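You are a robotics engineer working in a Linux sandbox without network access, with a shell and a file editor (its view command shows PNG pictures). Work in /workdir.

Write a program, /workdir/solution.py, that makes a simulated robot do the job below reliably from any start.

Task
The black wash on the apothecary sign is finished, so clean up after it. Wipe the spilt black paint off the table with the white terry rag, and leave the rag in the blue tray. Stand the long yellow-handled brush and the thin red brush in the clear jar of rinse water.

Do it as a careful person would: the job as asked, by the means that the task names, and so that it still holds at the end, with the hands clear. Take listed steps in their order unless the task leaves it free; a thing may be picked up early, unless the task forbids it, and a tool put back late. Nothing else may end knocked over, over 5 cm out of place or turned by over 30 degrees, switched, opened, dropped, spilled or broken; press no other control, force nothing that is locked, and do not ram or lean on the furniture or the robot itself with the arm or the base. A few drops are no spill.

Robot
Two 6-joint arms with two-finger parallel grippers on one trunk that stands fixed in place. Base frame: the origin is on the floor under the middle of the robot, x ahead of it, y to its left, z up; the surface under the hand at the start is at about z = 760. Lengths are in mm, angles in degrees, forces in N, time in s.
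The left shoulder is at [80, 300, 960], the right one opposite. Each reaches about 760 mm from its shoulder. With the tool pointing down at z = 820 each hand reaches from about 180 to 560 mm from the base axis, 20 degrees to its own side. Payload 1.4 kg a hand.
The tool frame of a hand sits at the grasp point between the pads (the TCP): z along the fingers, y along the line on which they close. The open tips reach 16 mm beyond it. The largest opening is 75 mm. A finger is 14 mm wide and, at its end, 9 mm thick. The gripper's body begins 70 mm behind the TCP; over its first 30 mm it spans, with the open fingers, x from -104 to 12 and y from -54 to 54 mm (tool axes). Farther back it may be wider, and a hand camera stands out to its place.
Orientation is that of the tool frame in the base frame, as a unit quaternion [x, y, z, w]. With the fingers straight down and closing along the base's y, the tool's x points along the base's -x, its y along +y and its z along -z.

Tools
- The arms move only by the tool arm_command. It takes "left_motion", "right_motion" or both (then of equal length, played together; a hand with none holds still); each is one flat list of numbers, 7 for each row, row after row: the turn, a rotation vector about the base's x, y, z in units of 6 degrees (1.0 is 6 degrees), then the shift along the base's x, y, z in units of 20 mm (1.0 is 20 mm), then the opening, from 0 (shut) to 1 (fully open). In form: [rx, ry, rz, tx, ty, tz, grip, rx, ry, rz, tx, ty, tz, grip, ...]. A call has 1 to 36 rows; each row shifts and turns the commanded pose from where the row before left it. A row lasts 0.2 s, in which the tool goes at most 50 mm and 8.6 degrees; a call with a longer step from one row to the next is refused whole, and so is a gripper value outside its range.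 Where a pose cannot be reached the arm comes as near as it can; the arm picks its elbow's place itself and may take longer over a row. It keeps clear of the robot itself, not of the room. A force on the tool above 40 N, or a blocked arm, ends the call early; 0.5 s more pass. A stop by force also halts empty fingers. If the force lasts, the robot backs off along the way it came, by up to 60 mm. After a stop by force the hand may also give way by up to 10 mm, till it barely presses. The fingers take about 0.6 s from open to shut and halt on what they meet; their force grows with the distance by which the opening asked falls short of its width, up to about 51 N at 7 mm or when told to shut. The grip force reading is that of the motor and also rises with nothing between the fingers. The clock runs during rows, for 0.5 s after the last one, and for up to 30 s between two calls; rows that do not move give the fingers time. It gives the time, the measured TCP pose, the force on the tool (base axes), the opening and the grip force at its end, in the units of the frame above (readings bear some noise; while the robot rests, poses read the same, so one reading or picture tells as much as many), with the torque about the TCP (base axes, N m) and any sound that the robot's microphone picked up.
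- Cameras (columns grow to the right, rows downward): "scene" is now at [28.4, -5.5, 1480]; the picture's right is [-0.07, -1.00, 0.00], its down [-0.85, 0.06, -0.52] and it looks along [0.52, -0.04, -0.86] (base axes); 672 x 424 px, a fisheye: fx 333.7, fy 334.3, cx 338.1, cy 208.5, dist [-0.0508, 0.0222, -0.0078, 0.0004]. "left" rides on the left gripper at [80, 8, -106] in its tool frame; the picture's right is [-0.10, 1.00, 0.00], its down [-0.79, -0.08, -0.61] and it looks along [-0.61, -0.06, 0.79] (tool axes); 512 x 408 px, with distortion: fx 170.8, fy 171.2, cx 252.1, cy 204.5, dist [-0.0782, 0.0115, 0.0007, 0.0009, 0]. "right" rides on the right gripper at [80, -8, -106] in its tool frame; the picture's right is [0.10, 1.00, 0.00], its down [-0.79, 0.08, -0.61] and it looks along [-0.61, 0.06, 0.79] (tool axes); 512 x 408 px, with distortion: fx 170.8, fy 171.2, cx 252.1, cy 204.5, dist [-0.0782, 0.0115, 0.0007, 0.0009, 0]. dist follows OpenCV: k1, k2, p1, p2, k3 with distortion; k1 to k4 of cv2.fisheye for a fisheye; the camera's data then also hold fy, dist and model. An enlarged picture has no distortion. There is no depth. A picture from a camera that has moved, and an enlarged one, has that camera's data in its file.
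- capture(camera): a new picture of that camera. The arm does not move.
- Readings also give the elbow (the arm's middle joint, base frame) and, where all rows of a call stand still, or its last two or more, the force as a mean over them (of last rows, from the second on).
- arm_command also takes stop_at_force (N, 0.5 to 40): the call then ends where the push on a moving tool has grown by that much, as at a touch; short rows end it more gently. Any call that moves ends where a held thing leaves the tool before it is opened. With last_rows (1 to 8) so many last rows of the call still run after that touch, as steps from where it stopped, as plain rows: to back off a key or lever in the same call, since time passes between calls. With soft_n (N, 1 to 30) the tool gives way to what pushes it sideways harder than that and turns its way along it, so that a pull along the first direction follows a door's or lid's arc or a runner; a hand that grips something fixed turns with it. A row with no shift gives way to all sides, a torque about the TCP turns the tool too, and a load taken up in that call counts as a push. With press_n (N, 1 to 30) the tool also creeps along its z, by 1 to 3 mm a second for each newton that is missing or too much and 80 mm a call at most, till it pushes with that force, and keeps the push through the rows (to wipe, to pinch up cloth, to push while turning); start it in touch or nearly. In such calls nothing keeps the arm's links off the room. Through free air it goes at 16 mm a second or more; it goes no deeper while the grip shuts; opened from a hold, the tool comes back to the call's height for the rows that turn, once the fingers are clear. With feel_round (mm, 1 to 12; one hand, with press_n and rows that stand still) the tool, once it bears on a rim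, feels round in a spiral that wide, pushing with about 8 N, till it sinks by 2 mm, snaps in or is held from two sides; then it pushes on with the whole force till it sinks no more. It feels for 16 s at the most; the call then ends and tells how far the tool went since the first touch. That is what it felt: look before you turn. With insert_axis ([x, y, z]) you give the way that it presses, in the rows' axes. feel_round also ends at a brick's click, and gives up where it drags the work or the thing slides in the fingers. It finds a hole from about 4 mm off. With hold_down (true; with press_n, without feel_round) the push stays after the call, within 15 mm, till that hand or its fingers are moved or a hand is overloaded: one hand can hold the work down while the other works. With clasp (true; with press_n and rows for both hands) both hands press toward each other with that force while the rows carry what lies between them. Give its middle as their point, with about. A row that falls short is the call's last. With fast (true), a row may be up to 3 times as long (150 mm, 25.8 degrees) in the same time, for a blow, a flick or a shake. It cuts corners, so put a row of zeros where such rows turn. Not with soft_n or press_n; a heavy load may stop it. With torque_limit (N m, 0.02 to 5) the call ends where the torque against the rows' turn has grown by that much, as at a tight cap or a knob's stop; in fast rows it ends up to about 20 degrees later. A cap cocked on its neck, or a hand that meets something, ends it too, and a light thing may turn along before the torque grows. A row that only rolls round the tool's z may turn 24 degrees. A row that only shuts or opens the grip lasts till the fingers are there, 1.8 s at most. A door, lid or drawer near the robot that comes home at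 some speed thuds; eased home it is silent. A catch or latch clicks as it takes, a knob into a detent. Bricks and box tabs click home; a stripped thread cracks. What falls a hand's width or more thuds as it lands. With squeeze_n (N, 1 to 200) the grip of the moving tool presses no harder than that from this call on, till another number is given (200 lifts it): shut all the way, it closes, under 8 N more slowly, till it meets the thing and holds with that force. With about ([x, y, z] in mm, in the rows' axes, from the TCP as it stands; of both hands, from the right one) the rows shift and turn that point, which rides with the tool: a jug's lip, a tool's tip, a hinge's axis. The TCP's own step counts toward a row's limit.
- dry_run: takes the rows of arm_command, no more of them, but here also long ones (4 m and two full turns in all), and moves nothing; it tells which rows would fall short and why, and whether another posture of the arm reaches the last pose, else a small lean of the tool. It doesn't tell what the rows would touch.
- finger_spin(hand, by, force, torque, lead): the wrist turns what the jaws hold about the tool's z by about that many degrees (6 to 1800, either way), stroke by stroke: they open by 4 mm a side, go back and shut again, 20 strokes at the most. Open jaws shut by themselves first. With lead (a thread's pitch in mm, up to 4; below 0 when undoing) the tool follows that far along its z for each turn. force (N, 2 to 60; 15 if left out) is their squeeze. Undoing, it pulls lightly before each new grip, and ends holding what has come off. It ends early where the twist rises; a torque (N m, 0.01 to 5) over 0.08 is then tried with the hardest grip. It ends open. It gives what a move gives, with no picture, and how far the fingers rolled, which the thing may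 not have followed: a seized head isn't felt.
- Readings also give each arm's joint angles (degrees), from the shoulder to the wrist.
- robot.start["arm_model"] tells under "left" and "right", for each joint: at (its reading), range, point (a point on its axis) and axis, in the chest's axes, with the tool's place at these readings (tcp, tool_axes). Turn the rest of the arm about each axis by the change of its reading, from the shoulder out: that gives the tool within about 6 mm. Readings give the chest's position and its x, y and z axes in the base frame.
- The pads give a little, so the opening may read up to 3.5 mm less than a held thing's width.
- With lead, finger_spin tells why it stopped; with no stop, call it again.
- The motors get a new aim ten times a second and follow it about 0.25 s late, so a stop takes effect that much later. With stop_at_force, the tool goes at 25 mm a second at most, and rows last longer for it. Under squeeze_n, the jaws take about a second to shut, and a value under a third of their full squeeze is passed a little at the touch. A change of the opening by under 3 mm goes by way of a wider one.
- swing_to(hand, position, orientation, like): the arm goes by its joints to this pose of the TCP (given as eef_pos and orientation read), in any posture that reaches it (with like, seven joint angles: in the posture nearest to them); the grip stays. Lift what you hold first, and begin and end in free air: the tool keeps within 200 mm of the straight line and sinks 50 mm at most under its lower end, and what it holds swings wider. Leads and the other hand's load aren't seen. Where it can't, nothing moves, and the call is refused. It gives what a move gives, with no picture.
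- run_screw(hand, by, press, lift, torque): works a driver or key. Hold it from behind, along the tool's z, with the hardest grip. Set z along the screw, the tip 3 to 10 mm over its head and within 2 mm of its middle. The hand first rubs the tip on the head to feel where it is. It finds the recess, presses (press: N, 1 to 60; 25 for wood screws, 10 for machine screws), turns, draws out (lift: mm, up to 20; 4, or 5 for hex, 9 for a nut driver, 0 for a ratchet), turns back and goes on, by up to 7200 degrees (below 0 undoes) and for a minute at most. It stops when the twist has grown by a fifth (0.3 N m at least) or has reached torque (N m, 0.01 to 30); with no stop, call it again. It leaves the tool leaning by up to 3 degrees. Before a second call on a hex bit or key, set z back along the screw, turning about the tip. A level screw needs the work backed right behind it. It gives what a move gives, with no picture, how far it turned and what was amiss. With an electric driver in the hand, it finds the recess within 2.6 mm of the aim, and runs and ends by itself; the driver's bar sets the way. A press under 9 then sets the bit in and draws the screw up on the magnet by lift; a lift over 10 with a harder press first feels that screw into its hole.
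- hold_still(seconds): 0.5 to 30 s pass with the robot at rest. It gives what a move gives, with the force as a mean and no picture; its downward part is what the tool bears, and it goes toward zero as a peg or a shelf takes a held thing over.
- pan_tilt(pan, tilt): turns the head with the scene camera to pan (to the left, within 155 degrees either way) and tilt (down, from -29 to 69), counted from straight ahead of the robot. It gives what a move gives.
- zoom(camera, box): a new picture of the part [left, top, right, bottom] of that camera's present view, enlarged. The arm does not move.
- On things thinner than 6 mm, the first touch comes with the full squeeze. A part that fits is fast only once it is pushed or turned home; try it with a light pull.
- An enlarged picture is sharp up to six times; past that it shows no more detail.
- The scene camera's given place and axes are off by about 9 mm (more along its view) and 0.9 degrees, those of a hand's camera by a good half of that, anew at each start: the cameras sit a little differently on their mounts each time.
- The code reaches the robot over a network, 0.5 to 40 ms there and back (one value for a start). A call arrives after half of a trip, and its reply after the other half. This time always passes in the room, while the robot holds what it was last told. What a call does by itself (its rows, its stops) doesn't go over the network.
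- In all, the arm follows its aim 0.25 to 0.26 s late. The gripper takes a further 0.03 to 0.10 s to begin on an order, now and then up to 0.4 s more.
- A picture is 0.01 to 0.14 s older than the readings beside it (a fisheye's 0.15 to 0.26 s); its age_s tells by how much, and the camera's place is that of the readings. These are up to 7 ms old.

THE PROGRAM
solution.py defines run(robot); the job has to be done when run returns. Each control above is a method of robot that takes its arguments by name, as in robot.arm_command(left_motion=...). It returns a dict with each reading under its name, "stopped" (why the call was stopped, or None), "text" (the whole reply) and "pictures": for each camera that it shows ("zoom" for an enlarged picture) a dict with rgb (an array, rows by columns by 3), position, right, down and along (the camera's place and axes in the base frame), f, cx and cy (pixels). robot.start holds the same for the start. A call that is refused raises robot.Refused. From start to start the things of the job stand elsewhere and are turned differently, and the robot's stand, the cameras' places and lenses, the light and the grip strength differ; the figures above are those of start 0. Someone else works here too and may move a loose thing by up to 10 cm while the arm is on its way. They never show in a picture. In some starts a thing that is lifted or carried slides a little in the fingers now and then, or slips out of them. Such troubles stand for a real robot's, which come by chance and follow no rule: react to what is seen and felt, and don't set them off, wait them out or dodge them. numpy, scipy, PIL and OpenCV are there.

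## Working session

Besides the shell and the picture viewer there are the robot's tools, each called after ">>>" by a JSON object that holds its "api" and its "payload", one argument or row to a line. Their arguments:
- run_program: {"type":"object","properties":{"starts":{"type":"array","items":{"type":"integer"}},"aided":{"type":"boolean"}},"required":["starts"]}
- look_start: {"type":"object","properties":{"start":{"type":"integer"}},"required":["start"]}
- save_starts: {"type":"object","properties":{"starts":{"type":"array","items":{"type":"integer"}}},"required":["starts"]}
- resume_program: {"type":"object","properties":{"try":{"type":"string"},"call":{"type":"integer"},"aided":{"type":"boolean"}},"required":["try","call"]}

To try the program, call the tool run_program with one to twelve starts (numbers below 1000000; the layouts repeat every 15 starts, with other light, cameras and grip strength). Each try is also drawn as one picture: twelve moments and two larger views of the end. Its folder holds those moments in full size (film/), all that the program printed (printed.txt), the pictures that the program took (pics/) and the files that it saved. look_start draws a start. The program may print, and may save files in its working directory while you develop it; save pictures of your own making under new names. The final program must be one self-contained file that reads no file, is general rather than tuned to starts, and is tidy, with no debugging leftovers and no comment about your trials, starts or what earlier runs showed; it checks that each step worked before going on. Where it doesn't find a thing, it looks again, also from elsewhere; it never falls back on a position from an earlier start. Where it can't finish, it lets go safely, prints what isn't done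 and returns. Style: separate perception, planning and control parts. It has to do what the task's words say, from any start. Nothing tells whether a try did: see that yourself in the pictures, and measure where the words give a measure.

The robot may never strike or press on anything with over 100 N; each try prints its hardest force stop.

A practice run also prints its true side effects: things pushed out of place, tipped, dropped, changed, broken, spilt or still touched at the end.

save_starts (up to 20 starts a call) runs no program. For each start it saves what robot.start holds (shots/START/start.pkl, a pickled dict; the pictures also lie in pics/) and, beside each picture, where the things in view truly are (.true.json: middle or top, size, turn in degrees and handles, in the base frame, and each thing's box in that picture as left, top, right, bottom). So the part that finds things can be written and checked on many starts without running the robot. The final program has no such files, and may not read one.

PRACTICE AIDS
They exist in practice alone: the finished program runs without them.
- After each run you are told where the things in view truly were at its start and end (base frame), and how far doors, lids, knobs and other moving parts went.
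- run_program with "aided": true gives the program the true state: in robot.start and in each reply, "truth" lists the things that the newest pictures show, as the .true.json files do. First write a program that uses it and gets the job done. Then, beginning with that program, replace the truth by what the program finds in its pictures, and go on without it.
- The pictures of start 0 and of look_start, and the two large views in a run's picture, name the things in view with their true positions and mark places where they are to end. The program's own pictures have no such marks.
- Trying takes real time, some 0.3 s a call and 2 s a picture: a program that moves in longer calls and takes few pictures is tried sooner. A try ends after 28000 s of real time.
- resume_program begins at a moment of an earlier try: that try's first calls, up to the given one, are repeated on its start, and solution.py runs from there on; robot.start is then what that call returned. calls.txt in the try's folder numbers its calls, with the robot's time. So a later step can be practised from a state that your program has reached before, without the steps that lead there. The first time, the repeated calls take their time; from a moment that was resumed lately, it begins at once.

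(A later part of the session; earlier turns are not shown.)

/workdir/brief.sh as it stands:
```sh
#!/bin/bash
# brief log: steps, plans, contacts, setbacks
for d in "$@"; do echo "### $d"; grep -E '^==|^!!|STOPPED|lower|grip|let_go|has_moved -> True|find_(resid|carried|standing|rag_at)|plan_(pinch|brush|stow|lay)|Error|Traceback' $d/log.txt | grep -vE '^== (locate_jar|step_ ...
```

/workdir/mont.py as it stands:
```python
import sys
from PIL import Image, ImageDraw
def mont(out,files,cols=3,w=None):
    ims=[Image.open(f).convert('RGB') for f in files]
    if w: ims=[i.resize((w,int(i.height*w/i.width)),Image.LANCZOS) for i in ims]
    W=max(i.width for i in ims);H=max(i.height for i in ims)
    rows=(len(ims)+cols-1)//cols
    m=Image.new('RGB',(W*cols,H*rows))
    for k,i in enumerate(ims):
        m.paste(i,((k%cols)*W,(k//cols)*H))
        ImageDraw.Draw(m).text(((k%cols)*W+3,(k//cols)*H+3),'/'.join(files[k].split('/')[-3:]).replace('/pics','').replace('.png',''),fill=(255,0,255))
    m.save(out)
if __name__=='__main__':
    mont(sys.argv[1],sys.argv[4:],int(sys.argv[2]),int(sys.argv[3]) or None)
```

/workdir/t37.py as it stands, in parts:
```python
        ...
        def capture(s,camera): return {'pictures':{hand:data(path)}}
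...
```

```bash
cd /workdir && cat > dbg/probe.py <<'E'
import numpy as np
NAMES = ('flat paint brush', 'detail brush', 'water jar', 'terry rag')
def show(r):
    for t in r.get('truth', []) or []:
        if t['name'] in NAMES: print('  ', {k: t[k] for k in t if k not in ('box', 'size', 'corners', 'handles')})
def run(robot):
    r = robot.start
    print(r['text'][:1500])
    s = robot.capture(camera='scene'); show(s)
    robot.zoom(camera='scene', box=[330, 60, 630, 290])
    for c in ('right', 'left'):
        show(robot.capture(camera=c))
E
cp dbg/probe.py solution.py; ./brief.sh runs/026_start118 | sed -n 1,60p; grep -n "== take_brush" -A32 runs/026_start118/log.txt | sed -n 1,50p | cut -c1-220
```

```text
### runs/026_start118
== work
== recover
== survey
== look_into_jar . [yellow brush, red brush]
== wipe
== take_rag
 plan_pinch -> Move(left cost 1.00 p [660.8 22. 777.5] q [-26.8 79.7 29.9 27.6 11.1 -11.7])
 plan_pinch -> Move(right cost 2.25 p [636.8 18.4 777.5] q [ 31.7 80.1 28.8 29.4 -15.4 16.6])
 #24 t=28 left lower at [667. 18.1 784.5] tipz 773.4 lag [10.9 -8.6 26. ] [-1.6 -3.8 -0.1] w 66.1
 #25 t=35 left grip at [669.4 18.4 785.1] tipz 774.1 lag [13.3 -8.3 26.6] [-1.9 -4.2 0.1] w 8.5
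 #37 t=48 left lower at [ 513.4 -109.2 786.9] tipz 774.9 lag [10.5 -7.4 30.6] [-2.5 -3. 0.4] w 8.3
 find_residue -> None
== stow_rag
 plan_stow -> Move(left cost 2.20 p [ 334.7 -199.7 805.3] q [-65. 60.1 56.9 36.6 22.2 -37.3])
== aligned_with_tray left Move(left cost 2.20 p [ 334.7 -199.7 805.3] q [-65. 60.1 56.9 36.6 22.2 -37.3])
 #75 t=113 left lower at [ 319.6 -202.4 834.2] tipz 821.0 lag [-0.7 -0.1 4.9] [-0.5 0.2 -0.5] w 8.3
 #76 t=115 left let_go at [ 320. -202.2 834.5] tipz 821.3 lag [-0.3 0.1 5.2] [-0.5 0.2 -0.5] w 48.4
== survey
== look_into_jar . [yellow brush, red brush]
 find_rag_at_tray -> Patch([ 340.4 -203. 760. ] az 123 n 3072)
 plan_brush yellow brush -> [Move(right cost 1.21 p [ 595.4 -438.8 775.5] q [-22.4 67.1 50.9 52.9 11.2 95.4]), None]
== take_brush yellow brush Move(right cost 1.21 p [ 595.4 -438.8 775.5] q [-22.4 67.1 50.9 52.9 11.2 95.4])
== calibrate [ 596.5 -439.3 767. ] [-15. 2.2 0. ]
 #88 t=133 right lower at [ 582.3 -438.5 792.5] tipz 777.0 lag [ 0.8 -2.8 4. ] [-0.3 -0.3 -0.2] w 33.8
 #91 t=135 right lower at [ 581.1 -437.3 783.8] tipz 768.3 lag [ 1.3 -3.6 16.3] [-0.5 -0.8 -0.2] w 33.8
 #93 t=137 right grip at [ 578.3 -435.3 782.5] tipz 767.0 lag [-1.5 -1.6 11.4] [-0. 0.1 -0.3] w 7.3
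== stand_brush right
 find_carried_brush yellow brush -> Stick(tip [203.1 1. 42.8] dir [99.2 -1.2 12.9] az -1 scale 1.0 match 0.99)
 find_carried_brush yellow brush -> Stick(tip [200.8 0.9 42.9] dir [99.2 -1.4 12.5] az -1 scale 1.0 match 0.99)
 #108 t=156 right lower at [ 498.8 -336.4 973.6] tipz 970.1 lag [1.7 2.4 6.3] [-0.4 -0.3 0.1] w 7.1
 #109 t=157 right let_go at [ 498.7 -336.4 973.2] tipz 969.7 lag [1.6 2.4 5.9] [-0.3 -0.4 -0.1] w 34.2
== survey
== look_into_jar . [yellow brush, red brush]
 find_standing_brush yellow brush -> Stick(tip [ 441. -321. 765.] dir [-57.5 5.6 -81.6] az 174 scale 1.0 match 0.99)
 find_rag_at_tray -> Patch([ 327.5 -200.6 760. ] az 126 n 3168)
 plan_brush red brush -> [Move(left cost 0.28 p [460.9 19.3 775.7] q [-33.1 57.4 65.3 49.7 7. -56.6]), Move(left cost 2.40 p [405.1 -25.1 775.8] q [-43.3 56.1 67.9 46. -0
== take_brush red brush Move(left cost 0.28 p [460.9 19.3 775.7] q [-33.1 57.4 65.3 49.7 7. -56.6])
== calibrate [461.1 18.8 763. ] [2.5 1.9 0. ]
 #123 t=177 left lower at [463. 21.8 778.5] tipz 762.7 lag [-4. -0.8 10.8] [ 0.2 0.4 -0.2] w 34.6
 #125 t=180 left grip at [464.8 21.2 779.3] tipz 763.6 lag [-2.2 -1.4 6.3] [-0.1 0. -0.2] w 2.9
== lay_down left Move(left cost 2.40 p [405.1 -25.1 775.8] q [-43.3 56.1 67.9 46. -0.3 1.6])
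 #133 t=190 left lower at [406.4 -26.4 784.1] tipz 768.4 lag [ 2.8 -0.2 11.3] [-0.3 -0.8 0.3] w 3.7
 #135 t=191 left lower at [406.3 -26.6 779.4] tipz 763.7 lag [ 4.1 -1.7 20.6] [-0.5 -1.1 0.2] w 3.7
 #137 t=194 left let_go at [406.7 -26.2 780.6] tipz 764.9 lag [ 4.5 -1.3 15.8] [-0.4 -1.2 0.3] w 34.3
== survey
== look_into_jar . [yellow brush, red brush]
 find_standing_brush yellow brush -> Stick(tip [ 440. -327. 765.] dir [-57.6 1.7 -81.7] az 178 scale 1.0 match 0.99)
 find_standing_brush red brush -> None
 find_rag_at_tray -> Patch([ 327.5 -200.6 760. ] az 126 n 3171)
 plan_brush red brush -> [Move(right cost 0.08 p [423.4 -44.2 775.8] q [26.3 55.3 72.9 55.1 9.5 70.8]), None]
== take_brush red brush Move(right cost 0.08 p [423.4 -44.2 775.8] q [26.3 55.3 72.9 55.1 9.5 70.8])
== calibrate [423.4 -44.2 763. ] [ 4.5 21.8 0. ]
 #151 t=213 right lower at [428.2 -20.8 780.2] tipz 764.5 lag [ 3.1 5.3 12.4] [ 0.9 -0.1 -0. ] w 34.1
 #153 t=216 right grip at [431.5 -19.5 780.1] tipz 764.4 lag [6.4 6.6 6.3] [ 1.5 -1.1 -0.1] w 3.3
== stand_brush right
 find_carried_brush red brush -> Stick(tip [150.9 5.1 40.1] dir [98.9 0.9 14.5] az 1 scale 1.0 match 0.98)
 find_carried_brush red brush -> Stick(tip [150.1 4.6 38.7] dir [99.1 0.7 13. ] az 0 scale 1.0 match 0.97)
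 #168 t=234 right lower at [ 488. -326. 928.7] tipz 924.3 lag [0.2 1.6 5. ] [-0. -0.7 0.5] w 3.3
 #169 t=236 right let_go at [ 487.6 -326. 928. ] tipz 923.5 lag [-0.2 1.6 4.3] [-0.2 -0.4 0.4] w 19.2
182:== take_brush yellow brush Move(right cost 1.21 p [ 595.4 -438.8  775.5] q [-22.4  67.1  50.9  52.9  11.2  95.4])
183-    plan_route -> array(2, 6)
184-  #84 t=131 right travel at [ 583.5 -448.7  830.1] tipz 814.6 lag [ 0.  -3.3  1.3] [-0.6 -0.3  0.2] w 33.8 F [4.0, -1.2, 1.4]
185-  #85 capture {'camera': 'scene'}
186-    has_moved -> False
187-    has_moved -> False
188-  #86 capture {'camera': 'right'}
189-    find_brush_below yellow brush Stick(tip [ 688.  -265.1  767. ] dir [46.5 88.5  0. ] az 62 scale 1.0 match 0.96) -> Stick(tip [ 674.7 -263.8  767. ] dir [47.4 88.1  0. ] az 62 scale 1.0 match 0.99)
190-== calibrate [ 596.5 -439.3  767. ] [-15.    2.2   0. ]
191-  #87 t=132 right glide at [ 578.4 -438.3  792.3] tipz 776.8 lag [-2.1 -1.7 -3.2] [ 0.1  0.3 -0.3] w 33.8 F [-0.8, -0.7, -0.4]
192-  #88 t=133 right lower at [ 582.3 -438.5  792.5] tipz 777.0 lag [ 0.8 -2.8  4. ] [-0.3 -0.3 -0.2] w 33.8 F [0.4, -0.7, 1.9]
193-  #91 t=135 right lower at [ 581.1 -437.3  783.8] tipz 768.3 lag [ 1.3 -3.6 16.3] [-0.5 -0.8 -0.2] w 33.8 F [-6.8, 2.0, 4.2]
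194-     truth flat paint brush {'centre': [593.0, -399.0, 768.0], 'yaw': 63.0, 'tilt': 14, 'foot_top_z': [756.0, 780.0]}
195-  #93 t=137 right grip at [ 578.3 -435.3  782.5] tipz 767.0 lag [-1.5 -1.6 11.4] [-0.   0.1 -0.3] w 7.3 F [-5.0, 1.4, 3.1]
196-     truth flat paint brush {'centre': [582.0, -401.0, 823.0], 'yaw': 63.0, 'tilt': 14, 'foot_top_z': [811.0, 835.0]}
197-  #94 t=140 right glide at [ 566.6 -440.6  839.7] tipz 824.1 lag [-1.9  2.5 -9.1] [ 0.4  1.2 -0.1] w 7.3 F [9.7, -5.3, -0.6]
198-== stand_brush right
199-== hold_over_jar right
200-    plan_stand yellow brush Stick(tip [190.7   0.   49.3] dir [97.8 -0.  20.8] az -0 scale 1.0 match 0.96) -> Move(right cost 0.34 p [ 500.6 -329.4  964.7] q [-20.4  10.5 123.  -12.5  54.1 -20. ])
201-    plan_route -> array(3, 6)
202-     truth flat paint brush {'centre': [517.0, -319.0, 1084.0], 'yaw': 180.0, 'tilt': 80, 'foot_top_z': [922.0, 1246.0]}
203-  #95 t=146 right travel at [ 510.1 -330.4 1131.6] tipz 1126.6 lag [ 1.9  0.2 -4.1] [ 0.2  1.2 -0.6] w 7.1 F [6.6, -2.6, 3.6]
204-== look_at_hold right
205-  #96 zoom {'camera': 'scene', 'box': [372, 0, 606, 235]}
206-    find_carried_brush yellow brush Stick(tip [190.7   0.   49.3] dir [97.8 -0.  20.8] az -0 scale 1.0 match 0.96) -> Stick(tip [203.1   1.   42.8] dir [99.2 -1.2 12.9] az -1 scale 1.0 match 0.99)
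207-    plan_stand yellow brush Stick(tip [203.1   1.   42.8] dir [99.2 -1.2 12.9] az -1 scale 1.0 match 0.99) -> Move(right cost 0.53 p [ 498.  -337.   975.1] q [-22.6   9.9 125.9 -21.1  57.5 -14.7])
208-  #97 capture {'camera': 'scene'}
209-     truth flat paint brush {'centre': [517.0, -319.0, 1083.0], 'yaw': 180.0, 'tilt': 80, 'foot_top_z': [921.0, 1245.0]}
210-    has_moved -> False
211-     truth flat paint brush {'centre': [518.0, -325.0, 1094.0], 'yaw': 165.0, 'tilt': 85, 'foot_top_z': [931.0, 1258.0]}
212-  #98 t=147 right glide at [ 508.3 -337.5 1141.8] tipz 1138.0 lag [ 2.7  0.7 -4.3] [-0.2  0.8 -0. ] w 7.1 F [0.1, -0.6, -0.3]
213-     truth flat paint brush {'centre': [515.0, -325.0, 1029.0], 'yaw': 164.0, 'tilt': 85, 'foot_top_z': [865.0, 1192.0]}
214-  #99 t=149 right glide at [ 504.2 -339.  1075.9] tipz 1072.1 lag [ 1.7 -1.3 -1.8] [-0.2  0.7 -0.2] w 7.1 F [3.1, -0.7, 2.4]
--
250:== take_brush red brush Move(left cost 0.28 p [460.9  19.3 775.7] q [-33.1  57.4  65.3  49.7   7.  -56.6])
251-    plan_route -> array(3, 6)
252-  #116 t=173 left travel at [445.   20.8 834.1] tipz 818.3 lag [-6.2  3.2  4.2] [-0.2  0.3 -0.4] w 34.4 F [-5.6, 3.5, -0.4]
253-  #117 capture {'camera': 'scene'}
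254-    has_moved -> False
255-    has_moved -> False
256-  #118 capture {'camera': 'left'}
257-    find_brush_below red brush Stick(tip [344.2 -32.7 763. ] dir [-91.5 -40.3  -0. ] az -156 scale 0.98 match 0.99) -> Stick(tip [346.  -29.1 763. ] dir [-92.1 -39.   -0. ] az -157 scale 1.0 match 0.99)
258-== calibrate [461.1  18.8 763. ] [2.5 1.9 0. ]
259-  #119 t=174 left glide at [461.4  18.1 803.5] tipz 787.8 lag [-2.  -3.1  7.8] [-0.7 -0.8 -0.2] w 34.4 F [-8.9, 5.0, 0.8]
260-  #123 t=177 left lower at [463.   21.8 778.5] tipz 762.7 lag [-4.  -0.8 10.8] [ 0.2  0.4 -0.2] w 34.6 F [-0.4, -1.2, 4.3]
261-     truth detail brush {'centre': [429.0, 9.0, 763.0], 'yaw': -158.0, 'tilt': 3, 'foot_top_z': [759.0, 766.0]}
262-  #125 t=180 left grip at [464.8  21.2 779.3] tipz 763.6 lag [-2.2 -1.4  6.3] [-0.1  0.  -0.2] w 2.9 F [-0.7, -0.1, 0.7]
263-     truth detail brush {'centre': [415.0, 11.0, 824.0], 'yaw': -157.0, 'tilt': 20, 'foot_top_z': [819.0, 829.0]}
264-  #126 t=182 left glide at [450.4  21.9 840.6] tipz 824.8 lag [-3.3  2.2 -9.3] [ 0.5  1.  -0.1] w 3.7 F [-4.4, 2.6, -2.9]
265-== lay_down left Move(left cost 2.40 p [405.1 -25.1 775.8] q [-43.3  56.1  67.9  46.   -0.3   1.6])
```

>>> {"api": "resume_program", "payload": {
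  "try": "025_start118",
  "call": 91,
  "aided": true
}}

```text
start 118: the program ran to its end; ended at 143 s after 4 calls; force stops 0; side effects: brush is still touched; picture: runs/027_start118/film.png
truly, at the start (base frame, mm): terry rag middle [657.0, 30.0, 769.0]; sorting tray top [323.0, -186.0, 762.0], turned 87.0 degrees; flat paint brush middle [588.0, -396.0, 767.0], turned 63.0 degrees; water jar middle [480.0, -310.0, 825.0], turned -90.0 degrees; detail brush middle [426.0, 15.0, 763.0], turned -157.0 degrees; sorting tray middle [323.0, -186.0, 772.0], turned 90.0 degrees; tube cap middle [548.0, 342.0, 784.0], turned 93.0 degrees; tube cap middle [553.0, 445.0, 784.0], turned 87.0 degrees; lamp black paint tube middle [631.0, 346.0, 773.0], turned 93.0 degrees; tube cap middle [543.0, 513.0, 784.0], turned 92.0 degrees; tube cap middle [627.0, -425.0, 784.0], turned 92.0 degrees; antique gold paint tube middle [636.0, 440.0, 773.0], turned 87.0 degrees; copper paint tube middle [626.0, 517.0, 773.0], turned 92.0 degrees; pearl grey paint tube middle [710.0, -423.0, 773.0], turned 92.0 degrees; tube cap middle [548.0, 600.0, 784.0], turned 90.0 degrees; apothecary sign middle [736.0, -211.0, 766.0], turned -90.0 degrees
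truly, at the end (base frame, mm): terry rag middle [314.0, -217.0, 774.0]; sorting tray top [323.0, -186.0, 762.0], turned 87.0 degrees; flat paint brush middle [583.0, -401.0, 822.0], turned 64.0 degrees; water jar middle [480.0, -310.0, 825.0], turned -90.0 degrees; detail brush middle [426.0, 15.0, 763.0], turned -157.0 degrees; tube cap middle [627.0, -425.0, 784.0], turned 92.0 degrees; pearl grey paint tube middle [710.0, -423.0, 773.0], turned 92.0 degrees; apothecary sign middle [738.0, -210.0, 766.0], turned -89.0 degrees; dragonfly middle [851.0, -401.0, 762.0], turned -92.0 degrees; felt sheet middle [762.0, -217.0, 761.0]; sorting tray middle [323.0, -186.0, 772.0], turned 90.0 degrees; plain butterfly middle [917.0, -393.0, 763.0], turned -90.0 degrees; rose middle [909.0, -332.0, 763.0], turned -90.0 degrees; bead trim middle [900.0, -254.0, 762.0], turned -90.0 degrees; thick-bodied spotted butterfly middle [946.0, -390.0, 762.0], turned -90.0 degrees; rose middle [929.0, -308.0, 763.0], turned -90.0 degrees
clock: 143.3
left_eef_pos: [87.8, 603.7, 944.1]
left_orientation: [-0.675, 0.735, 0.048, 0.048]
left_force: [1.0, 3.3, 0.4]
left_ft_torque: [0.02, 0.03, 0.01]
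left_gripper_width: 47.8
left_grasp_force: 0.1
left_joint angles: [-84.6, 9.9, 0.0, 101.1, 61.1, 90.5, 0.5]
left_elbow: [64.8, 365.3, 1218.5]
right_eef_pos: [568.6, -440.3, 839.2]
right_orientation: [0.847, 0.519, 0.119, -0.003]
right_force: [5.5, -2.0, -2.0]
right_ft_torque: [0.01, -0.03, 0.0]
right_gripper_width: 7.7
right_grasp_force: 60.2
right_joint angles: [-23.7, 56.4, 0.0, 56.7, 59.3, 78.6, 94.1]
right_elbow: [282.0, -396.2, 1107.4]
right joints allow a turn about the tool's z of: [20.0, -50.0]
chest position: [0.0, 0.1, 960.0]
chest axes: [[1.0, 0.0, 0.0], [0.0, 1.0, 0.0], [0.0, 0.0, 1.0]]
head pan, tilt: [0.0, 58.0]
   {'name': 'terry rag', 'centre': [314.0, -217.0, 774.0], 'top_z': 786.0}
   {'name': 'flat paint brush', 'centre': [583.0, -401.0, 822.0], 'yaw': 64.0, 'tilt': 13, 'foot_top_z': [811.0, 833.0]}
   {'name': 'water jar', 'centre': [480.0, -310.0, 825.0], 'yaw': -90.0, 'tilt': 0, 'foot_top_z': [760.0, 890.0]}
   {'name': 'detail brush', 'centre': [426.0, 15.0, 763.0], 'yaw': -157.0, 'tilt': 0, 'foot_top_z': [760.0, 766.0]}
   {'name': 'terry rag', 'centre': [314.0, -217.0, 774.0], 'top_z': 786.0}
   {'name': 'flat paint brush', 'centre': [583.0, -401.0, 822.0], 'yaw': 64.0, 'tilt': 13, 'foot_top_z': [811.0, 833.0]}
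   {'name': 'water jar', 'centre': [480.0, -310.0, 825.0], 'yaw': -90.0, 'tilt': 0, 'foot_top_z': [760.0, 890.0]}
   {'name': 'detail brush', 'centre': [426.0, 15.0, 763.0], 'yaw': -157.0, 'tilt': 0, 'foot_top_z': [760.0, 766.0]}
   {'name': 'terry rag', 'centre': [314.0, -217.0, 774.0], 'top_z': 786.0}
   {'name': 'flat paint brush', 'centre': [583.0, -401.0, 822.0], 'yaw': 64.0, 'tilt': 13, 'foot_top_z': [811.0, 833.0]}
   {'name': 'water jar', 'centre': [480.0, -310.0, 825.0], 'yaw': -90.0, 'tilt': 0, 'foot_top_z': [760.0, 890.0]}
   {'name': 'detail brush', 'centre': [426.0, 15.0, 763.0], 'yaw': -157.0, 'tilt': 0, 'foot_top_z': [760.0, 766.0]}
```

>>> {"api": "resume_program", "payload": {
  "try": "025_start118",
  "call": 92,
  "aided": true
}}

```text
start 118: the program ran to its end; ended at 150 s after 4 calls; force stops 0; side effects: brush is still touched; picture: runs/028_start118/film.png
truly, at the start (base frame, mm): terry rag middle [657.0, 30.0, 769.0]; sorting tray top [323.0, -186.0, 762.0], turned 87.0 degrees; flat paint brush middle [588.0, -396.0, 767.0], turned 63.0 degrees; water jar middle [480.0, -310.0, 825.0], turned -90.0 degrees; detail brush middle [426.0, 15.0, 763.0], turned -157.0 degrees; sorting tray middle [323.0, -186.0, 772.0], turned 90.0 degrees; tube cap middle [548.0, 342.0, 784.0], turned 93.0 degrees; tube cap middle [553.0, 445.0, 784.0], turned 87.0 degrees; lamp black paint tube middle [631.0, 346.0, 773.0], turned 93.0 degrees; tube cap middle [543.0, 513.0, 784.0], turned 92.0 degrees; tube cap middle [627.0, -425.0, 784.0], turned 92.0 degrees; antique gold paint tube middle [636.0, 440.0, 773.0], turned 87.0 degrees; copper paint tube middle [626.0, 517.0, 773.0], turned 92.0 degrees; pearl grey paint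 tube middle [710.0, -423.0, 773.0], turned 92.0 degrees; tube cap middle [548.0, 600.0, 784.0], turned 90.0 degrees; apothecary sign middle [736.0, -211.0, 766.0], turned -90.0 degrees
truly, at the end (base frame, mm): terry rag middle [314.0, -217.0, 774.0]; sorting tray top [323.0, -186.0, 762.0], turned 87.0 degrees; flat paint brush middle [538.0, -304.0, 1083.0], turned 55.0 degrees; water jar middle [480.0, -310.0, 825.0], turned -90.0 degrees; detail brush middle [426.0, 15.0, 763.0], turned -157.0 degrees; tube cap middle [627.0, -425.0, 784.0], turned 92.0 degrees; pearl grey paint tube middle [710.0, -423.0, 773.0], turned 92.0 degrees; apothecary sign middle [738.0, -210.0, 766.0], turned -89.0 degrees; sorting tray middle [323.0, -186.0, 772.0], turned 90.0 degrees; felt sheet middle [762.0, -217.0, 761.0]
clock: 150.3
left_eef_pos: [87.6, 603.5, 944.0]
left_orientation: [-0.675, 0.734, 0.049, 0.048]
left_force: [0.9, 3.1, 0.3]
left_ft_torque: [0.01, 0.03, 0.01]
left_gripper_width: 47.8
left_grasp_force: 0.1
left_joint angles: [-84.6, 9.9, 0.0, 101.1, 61.1, 90.5, 0.5]
left_elbow: [64.8, 365.3, 1218.5]
right_eef_pos: [511.3, -330.2, 1130.4]
right_orientation: [-0.216, 0.781, 0.222, 0.542]
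right_force: [0.6, 1.0, -2.1]
right_ft_torque: [-0.01, 0.0, -0.05]
right_gripper_width: 7.7
right_grasp_force: 60.2
right_joint angles: [-19.8, 6.5, 0.0, 87.9, 27.2, 36.8, -19.5]
right_elbow: [109.0, -317.2, 1223.4]
right joints allow a turn about the tool's z of: [140.0, -100.0]
chest position: [0.0, 0.1, 960.0]
chest axes: [[1.0, 0.0, 0.0], [0.0, 1.0, 0.0], [0.0, 0.0, 1.0]]
head pan, tilt: [0.0, 58.0]
   {'name': 'terry rag', 'centre': [314.0, -217.0, 774.0], 'top_z': 786.0}
   {'name': 'flat paint brush', 'centre': [538.0, -304.0, 1083.0], 'yaw': 55.0, 'tilt': 114, 'foot_top_z': [930.0, 1236.0]}
   {'name': 'water jar', 'centre': [480.0, -310.0, 825.0], 'yaw': -90.0, 'tilt': 0, 'foot_top_z': [760.0, 890.0]}
   {'name': 'detail brush', 'centre': [426.0, 15.0, 763.0], 'yaw': -157.0, 'tilt': 0, 'foot_top_z': [760.0, 766.0]}
   {'name': 'terry rag', 'centre': [314.0, -217.0, 774.0], 'top_z': 786.0}
   {'name': 'flat paint brush', 'centre': [538.0, -304.0, 1083.0], 'yaw': 55.0, 'tilt': 114, 'foot_top_z': [930.0, 1236.0]}
   {'name': 'water jar', 'centre': [480.0, -310.0, 825.0], 'yaw': -90.0, 'tilt': 0, 'foot_top_z': [760.0, 890.0]}
   {'name': 'detail brush', 'centre': [426.0, 15.0, 763.0], 'yaw': -157.0, 'tilt': 0, 'foot_top_z': [760.0, 766.0]}
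   {'name': 'terry rag', 'centre': [314.0, -217.0, 774.0], 'top_z': 786.0}
   {'name': 'flat paint brush', 'centre': [538.0, -304.0, 1083.0], 'yaw': 55.0, 'tilt': 114, 'foot_top_z': [930.0, 1236.0]}
   {'name': 'water jar', 'centre': [480.0, -310.0, 825.0], 'yaw': -90.0, 'tilt': 0, 'foot_top_z': [760.0, 890.0]}
   {'name': 'detail brush', 'centre': [426.0, 15.0, 763.0], 'yaw': -157.0, 'tilt': 0, 'foot_top_z': [760.0, 766.0]}
```

```bash
cd /workdir && ls runs/028_start118/pics; python mont.py view/a.png 3 600 $(ls runs/028_start118/pics/*.png | tail -4 | head -3)
```

```text
116_scene.json
116_scene.png
117_zoom.json
117_zoom.png
118_right.json
118_right.png
119_left.json
119_left.png
```

View /workdir/view/a.png

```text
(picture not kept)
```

```bash
cd /workdir && sed -n 1,140p parts/p2c_checks.py
```

```text
# ======================================================================================
# Perception: checking on things whose place is roughly known
# ======================================================================================

def outline(table, name):
    """Points whose hull covers a thing that the table is known to bear."""
    ring = heading(np.arange(0, 360, 30.0))
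    if name == "jar":
        return table.jar + np.concatenate([JAR_RADIUS * ring, JAR_RIM_RADIUS * ring + JAR_HEIGHT * UP])
    if name == "tray":
        along, across = TRAY_HALF[:, None] * [table.tray.axis, np.cross(UP, table.tray.axis)]
        return table.tray.middle + [a * along + b * across + h * UP for a, b, h in product((-1, 1), (-1, 1), (0, 25))]
    if name == "rag":
        return table.rag.points
    return brush_points(name, table.lying[name])


def has_moved(before, after, points):
    """Whether two pictures from one place differ where the points lie; False where the robot hides them."""
    region = np.zeros(before.seen.shape, np.uint8)
    cv2.fillConvexPoly(region, cv2.convexHull(before.project(points).astype(np.int32)), 1)
    region = (cv2.dilate(region, disc(3)) & cv2.erode(before.seen & after.seen, disc(3))) > 0
    logs = [np.log(picture.rgb.astype(np.float32) + 12) for picture in (before, after)]
    old, new = (np.clip(blur(log, 0.8) - blur(log, 2.5), -0.1, 0.1)[region] for log in logs)
    return np.sum((old - new) ** 2) > 0.5 * (np.sum(old ** 2) + np.sum(new ** 2)) + 2e-4 * old.size + 0.1


def find_brush_below(picture, brush, expected, place):
    """The lying brush in the picture of a hand that hovers over this place on it."""
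    chart = Chart([picture], place, 130, 1.0)
    near = chart.near(brush_points(brush, expected)[2:], 45)
    seen = find_stick(chart, brush, near, np.arange(0.9, 1.11, 0.02), 0.9, expected.pointing)
    if seen is None:
        return None
    # An error in the camera's height scales the brush about the point straight below.
    tip = seen.tip + dot(seen.tip - picture.eye, seen.pointing) * (1 / seen.scale - 1) * seen.pointing
    alike = dot(seen.pointing, expected.pointing) > 0.94 and abs(dot(tip - expected.tip, seen.pointing)) < 50
    return seen._replace(tip=tip, scale=1.0) if alike else None


def find_tray_below(picture, expected):
    """The tray in a hand camera's picture, where the fingers and the rag may hide much of it.

    Its outline is laid where it takes in the most blue and the least bare table.
    """
    sides = np.array([expected.axis, np.cross(UP, expected.axis)])
    chart = Chart([picture], expected.middle + TRAY_HEIGHT * UP, TRAY_HALF + 75, 1.5, sides)
    blue = tray_blue(chart)
    size = (2 * TRAY_HALF / chart.step).astype(int)
    share = ndimage.uniform_filter(blue - 0.15 * (chart.bare() & ~blue), size, mode="constant")
    if share.max() < 0.15:
        return None
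    return expected._replace(middle=on_table(chart.points[share > share.max() - 0.004].mean(0)))


def find_carried_brush(picture, brush, held, pose):
    """The brush in the tool frame as the picture shows it, given how it was thought to be held."""
    expected = in_base_frame(held, pose)
    across = unit(np.cross(expected.pointing, expected.tip - picture.eye))
    middle = expected.tip - 0.45 * brush.length * expected.pointing
    chart = Chart([picture], middle, (0.5 * brush.length + 60, 130), 1.0, (expected.pointing, across))
    seen = find_stick(chart, brush, scales=np.arange(0.6, 1.41, 0.025), least=0.8, pointing=expected.pointing)
    if seen is None:
        return None
    from_tip = np.array([[0.3], [0.7]]) * brush.length
    rays = unit(seen.tip - seen.scale * from_tip * seen.pointing - picture.eye)
    hold = dot(held.tip, held.pointing)

    def varied(change):
        pointing = Rotation.from_rotvec(np.radians(change[:3])).apply(held.pointing)
        return Stick(held.tip + change[3:] @ pose.R + hold * (pointing - held.pointing), pointing, 1.0, seen.match)

    # One view leaves the depth open: a brush most likely pivots about the closing line or hangs higher or lower.
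    def misfit(change):
        stick = in_base_frame(varied(change), pose)
        off_ray = np.cross(stick.tip - from_tip * stick.pointing - picture.eye, rays)
        return np.r_[off_ray.ravel() / 3.0, change / [3, 9, 3, 7, 7, 11]]

    fit = least_squares(misfit, np.zeros(6))
    return varied(fit.x) if fit.cost < 25 else None


def find_standing_brush(picture, brush, jar):
    """The brush with its tip on the jar's floor and its shaft on the rim, if it is seen so."""
    colour = namedtuple("Colour", "shade red blue")(*np.moveaxis(picture.relative_colour(), -1, 0))
    pixels_per_mm = picture.focal[0] / max(picture.depth(jar), 100.0)
    marks = blur(brush.handle(colour), 1.5 * pixels_per_mm)
    in_front = blur(sum(other.handle(colour) for other in BRUSHES if other is not brush), pixels_per_mm) > 0.5
    visible = (picture.seen & (~in_front | (marks > 0.3))).astype(np.uint8)
    x, y, bearing = combinations(np.arange(-48, 49, 6), np.arange(-48, 49, 6), np.arange(0, 360, 4))
    inside = np.hypot(x, y) < 50
    feet = jar + np.c_[x, y, np.full(len(x), JAR_FLOOR)][inside]
    pointing = unit(feet - jar - JAR_HEIGHT * UP - (JAR_RIM_RADIUS - 6) * heading(bearing[inside]))
    from_tip = np.arange(40, brush.length + 45, 4.0)
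    expected = sum(((from_tip > a) & (from_tip < b)) for a, b, _, _ in brush.bands).astype(float)
    uv = picture.project(feet[:, None] - from_tip[:, None] * pointing[:, None]).astype(np.float32)
    seen = cv2.remap(visible, uv, None, cv2.INTER_NEAREST)
    found = cv2.remap(marks, uv, None, cv2.INTER_LINEAR) * seen
    match = found @ expected / np.sqrt((seen @ expected + 1e-6) * np.sum(found ** 2, 1) + 1e-6)
    match *= ramp(found @ expected / expected.sum(), 0.05, 0.4) ** 0.25
    i = np.argmax(match)
    return Stick(feet[i], pointing[i], 1.0, match[i]) if match[i] > 0.75 else None


def find_residue(picture, spill):
    """The parts on and round the spill that aren't seen to be clean table; None if there are none."""
    chart = Chart([picture], spill.middle, 130, 1.0)
    shade = chart.smooth(chart.shade, 1.5)
    blots = chart.smooth(chart.morph(shade, cv2.MORPH_CLOSE, 36), 6) - shade > 0.06
    streaks = chart.morph(shade, cv2.MORPH_BLACKHAT, 7) > 0.028
    grey = (np.abs(chart.smooth(chart.warmth, 1.5)) < 0.1) & chart.seen
    smears = grey & ((blots & chart.near(spill.points, 14)) | (streaks & chart.near(spill.points, 8)))
    stains = chart.patches(smears | (~chart.bare() & chart.near(spill.points, 2)), 25)
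    return as_patch(chart, np.any(stains, axis=0)) if stains else None


def is_in_tray(rag, tray, leeway):
    """Whether the rag lies well inside the tray's walls."""
    if rag is None or tray is None:
        return False
    return max(beyond_walls(tray, rag.middle) + 24, np.percentile(beyond_walls(tray, rag.points), 92) - 7) < leeway
```

>>> {"api": "resume_program", "payload": {
  "try": "025_start118",
  "call": 104,
  "aided": true
}}

```text
start 118: the program ran to its end; ended at 163 s after 4 calls; force stops 0; side effects: water jar tipped; spilled 157 ml or g; water jar was pushed out of place; brush is still touched; something was spilt; picture: runs/029_start118/film.png
truly, at the start (base frame, mm): terry rag middle [657.0, 30.0, 769.0]; sorting tray top [323.0, -186.0, 762.0], turned 87.0 degrees; flat paint brush middle [588.0, -396.0, 767.0], turned 63.0 degrees; water jar middle [480.0, -310.0, 825.0], turned -90.0 degrees; detail brush middle [426.0, 15.0, 763.0], turned -157.0 degrees; sorting tray middle [323.0, -186.0, 772.0], turned 90.0 degrees; tube cap middle [548.0, 342.0, 784.0], turned 93.0 degrees; tube cap middle [553.0, 445.0, 784.0], turned 87.0 degrees; lamp black paint tube middle [631.0, 346.0, 773.0], turned 93.0 degrees; tube cap middle [543.0, 513.0, 784.0], turned 92.0 degrees; tube cap middle [627.0, -425.0, 784.0], turned 92.0 degrees; antique gold paint tube middle [636.0, 440.0, 773.0], turned 87.0 degrees; copper paint tube middle [626.0, 517.0, 773.0], turned 92.0 degrees; pearl grey paint tube middle [710.0, -423.0, 773.0], turned 92.0 degrees; tube cap middle [548.0, 600.0, 784.0], turned 90.0 degrees; apothecary sign middle [736.0, -211.0, 766.0], turned -90.0 degrees
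truly, at the end (base frame, mm): terry rag middle [314.0, -217.0, 774.0]; sorting tray top [323.0, -186.0, 762.0], turned 87.0 degrees; flat paint brush middle [385.0, -467.0, 826.0], turned 121.0 degrees; water jar middle [314.0, -347.0, 813.0], turned 2.0 degrees; detail brush middle [426.0, 15.0, 763.0], turned -157.0 degrees; tube cap middle [627.0, -425.0, 784.0], turned 92.0 degrees; pearl grey paint tube middle [710.0, -423.0, 773.0], turned 92.0 degrees; sorting tray middle [323.0, -186.0, 772.0], turned 90.0 degrees; apothecary sign middle [738.0, -210.0, 766.0], turned -89.0 degrees
clock: 162.5
left_eef_pos: [87.5, 603.2, 944.0]
left_orientation: [-0.675, 0.734, 0.049, 0.048]
left_force: [0.8, 2.7, 0.1]
left_ft_torque: [0.01, 0.02, 0.0]
left_gripper_width: 47.8
left_grasp_force: 0.1
left_joint angles: [-84.6, 9.9, 0.0, 101.2, 61.2, 90.5, 0.5]
left_elbow: [64.8, 365.3, 1218.5]
right_eef_pos: [398.3, -506.9, 850.9]
right_orientation: [0.496, 0.862, 0.058, -0.088]
right_force: [-3.2, 3.2, -0.4]
right_ft_torque: [0.07, -0.03, 0.02]
right_gripper_width: 7.7
right_grasp_force: 60.2
right_joint angles: [-36.3, 53.1, 0.0, 60.2, 77.6, 84.5, 23.1]
right_elbow: [248.0, -437.2, 1120.4]
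right joints allow a turn about the tool's z of: [90.0, -140.0]
chest position: [0.0, 0.1, 960.0]
chest axes: [[1.0, 0.0, 0.0], [0.0, 1.0, 0.0], [0.0, 0.0, 1.0]]
head pan, tilt: [0.0, 58.0]
   {'name': 'terry rag', 'centre': [314.0, -217.0, 774.0], 'top_z': 786.0}
   {'name': 'flat paint brush', 'centre': [385.0, -467.0, 826.0], 'yaw': 121.0, 'tilt': 26, 'foot_top_z': [760.0, 892.0]}
   {'name': 'water jar', 'centre': [314.0, -347.0, 813.0], 'yaw': 3.0, 'tilt': 90, 'foot_top_z': [741.0, 884.0]}
   {'name': 'detail brush', 'centre': [426.0, 15.0, 763.0], 'yaw': -157.0, 'tilt': 0, 'foot_top_z': [760.0, 766.0]}
   {'name': 'terry rag', 'centre': [314.0, -217.0, 774.0], 'top_z': 786.0}
   {'name': 'flat paint brush', 'centre': [385.0, -467.0, 826.0], 'yaw': 121.0, 'tilt': 26, 'foot_top_z': [761.0, 892.0]}
   {'name': 'water jar', 'centre': [314.0, -347.0, 813.0], 'yaw': 2.0, 'tilt': 90, 'foot_top_z': [741.0, 885.0]}
   {'name': 'detail brush', 'centre': [426.0, 15.0, 763.0], 'yaw': -157.0, 'tilt': 0, 'foot_top_z': [760.0, 766.0]}
   {'name': 'terry rag', 'centre': [314.0, -217.0, 774.0], 'top_z': 786.0}
   {'name': 'flat paint brush', 'centre': [385.0, -467.0, 826.0], 'yaw': 121.0, 'tilt': 26, 'foot_top_z': [761.0, 892.0]}
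   {'name': 'water jar', 'centre': [314.0, -347.0, 813.0], 'yaw': 2.0, 'tilt': 90, 'foot_top_z': [741.0, 885.0]}
   {'name': 'detail brush', 'centre': [426.0, 15.0, 763.0], 'yaw': -157.0, 'tilt': 0, 'foot_top_z': [760.0, 766.0]}
```

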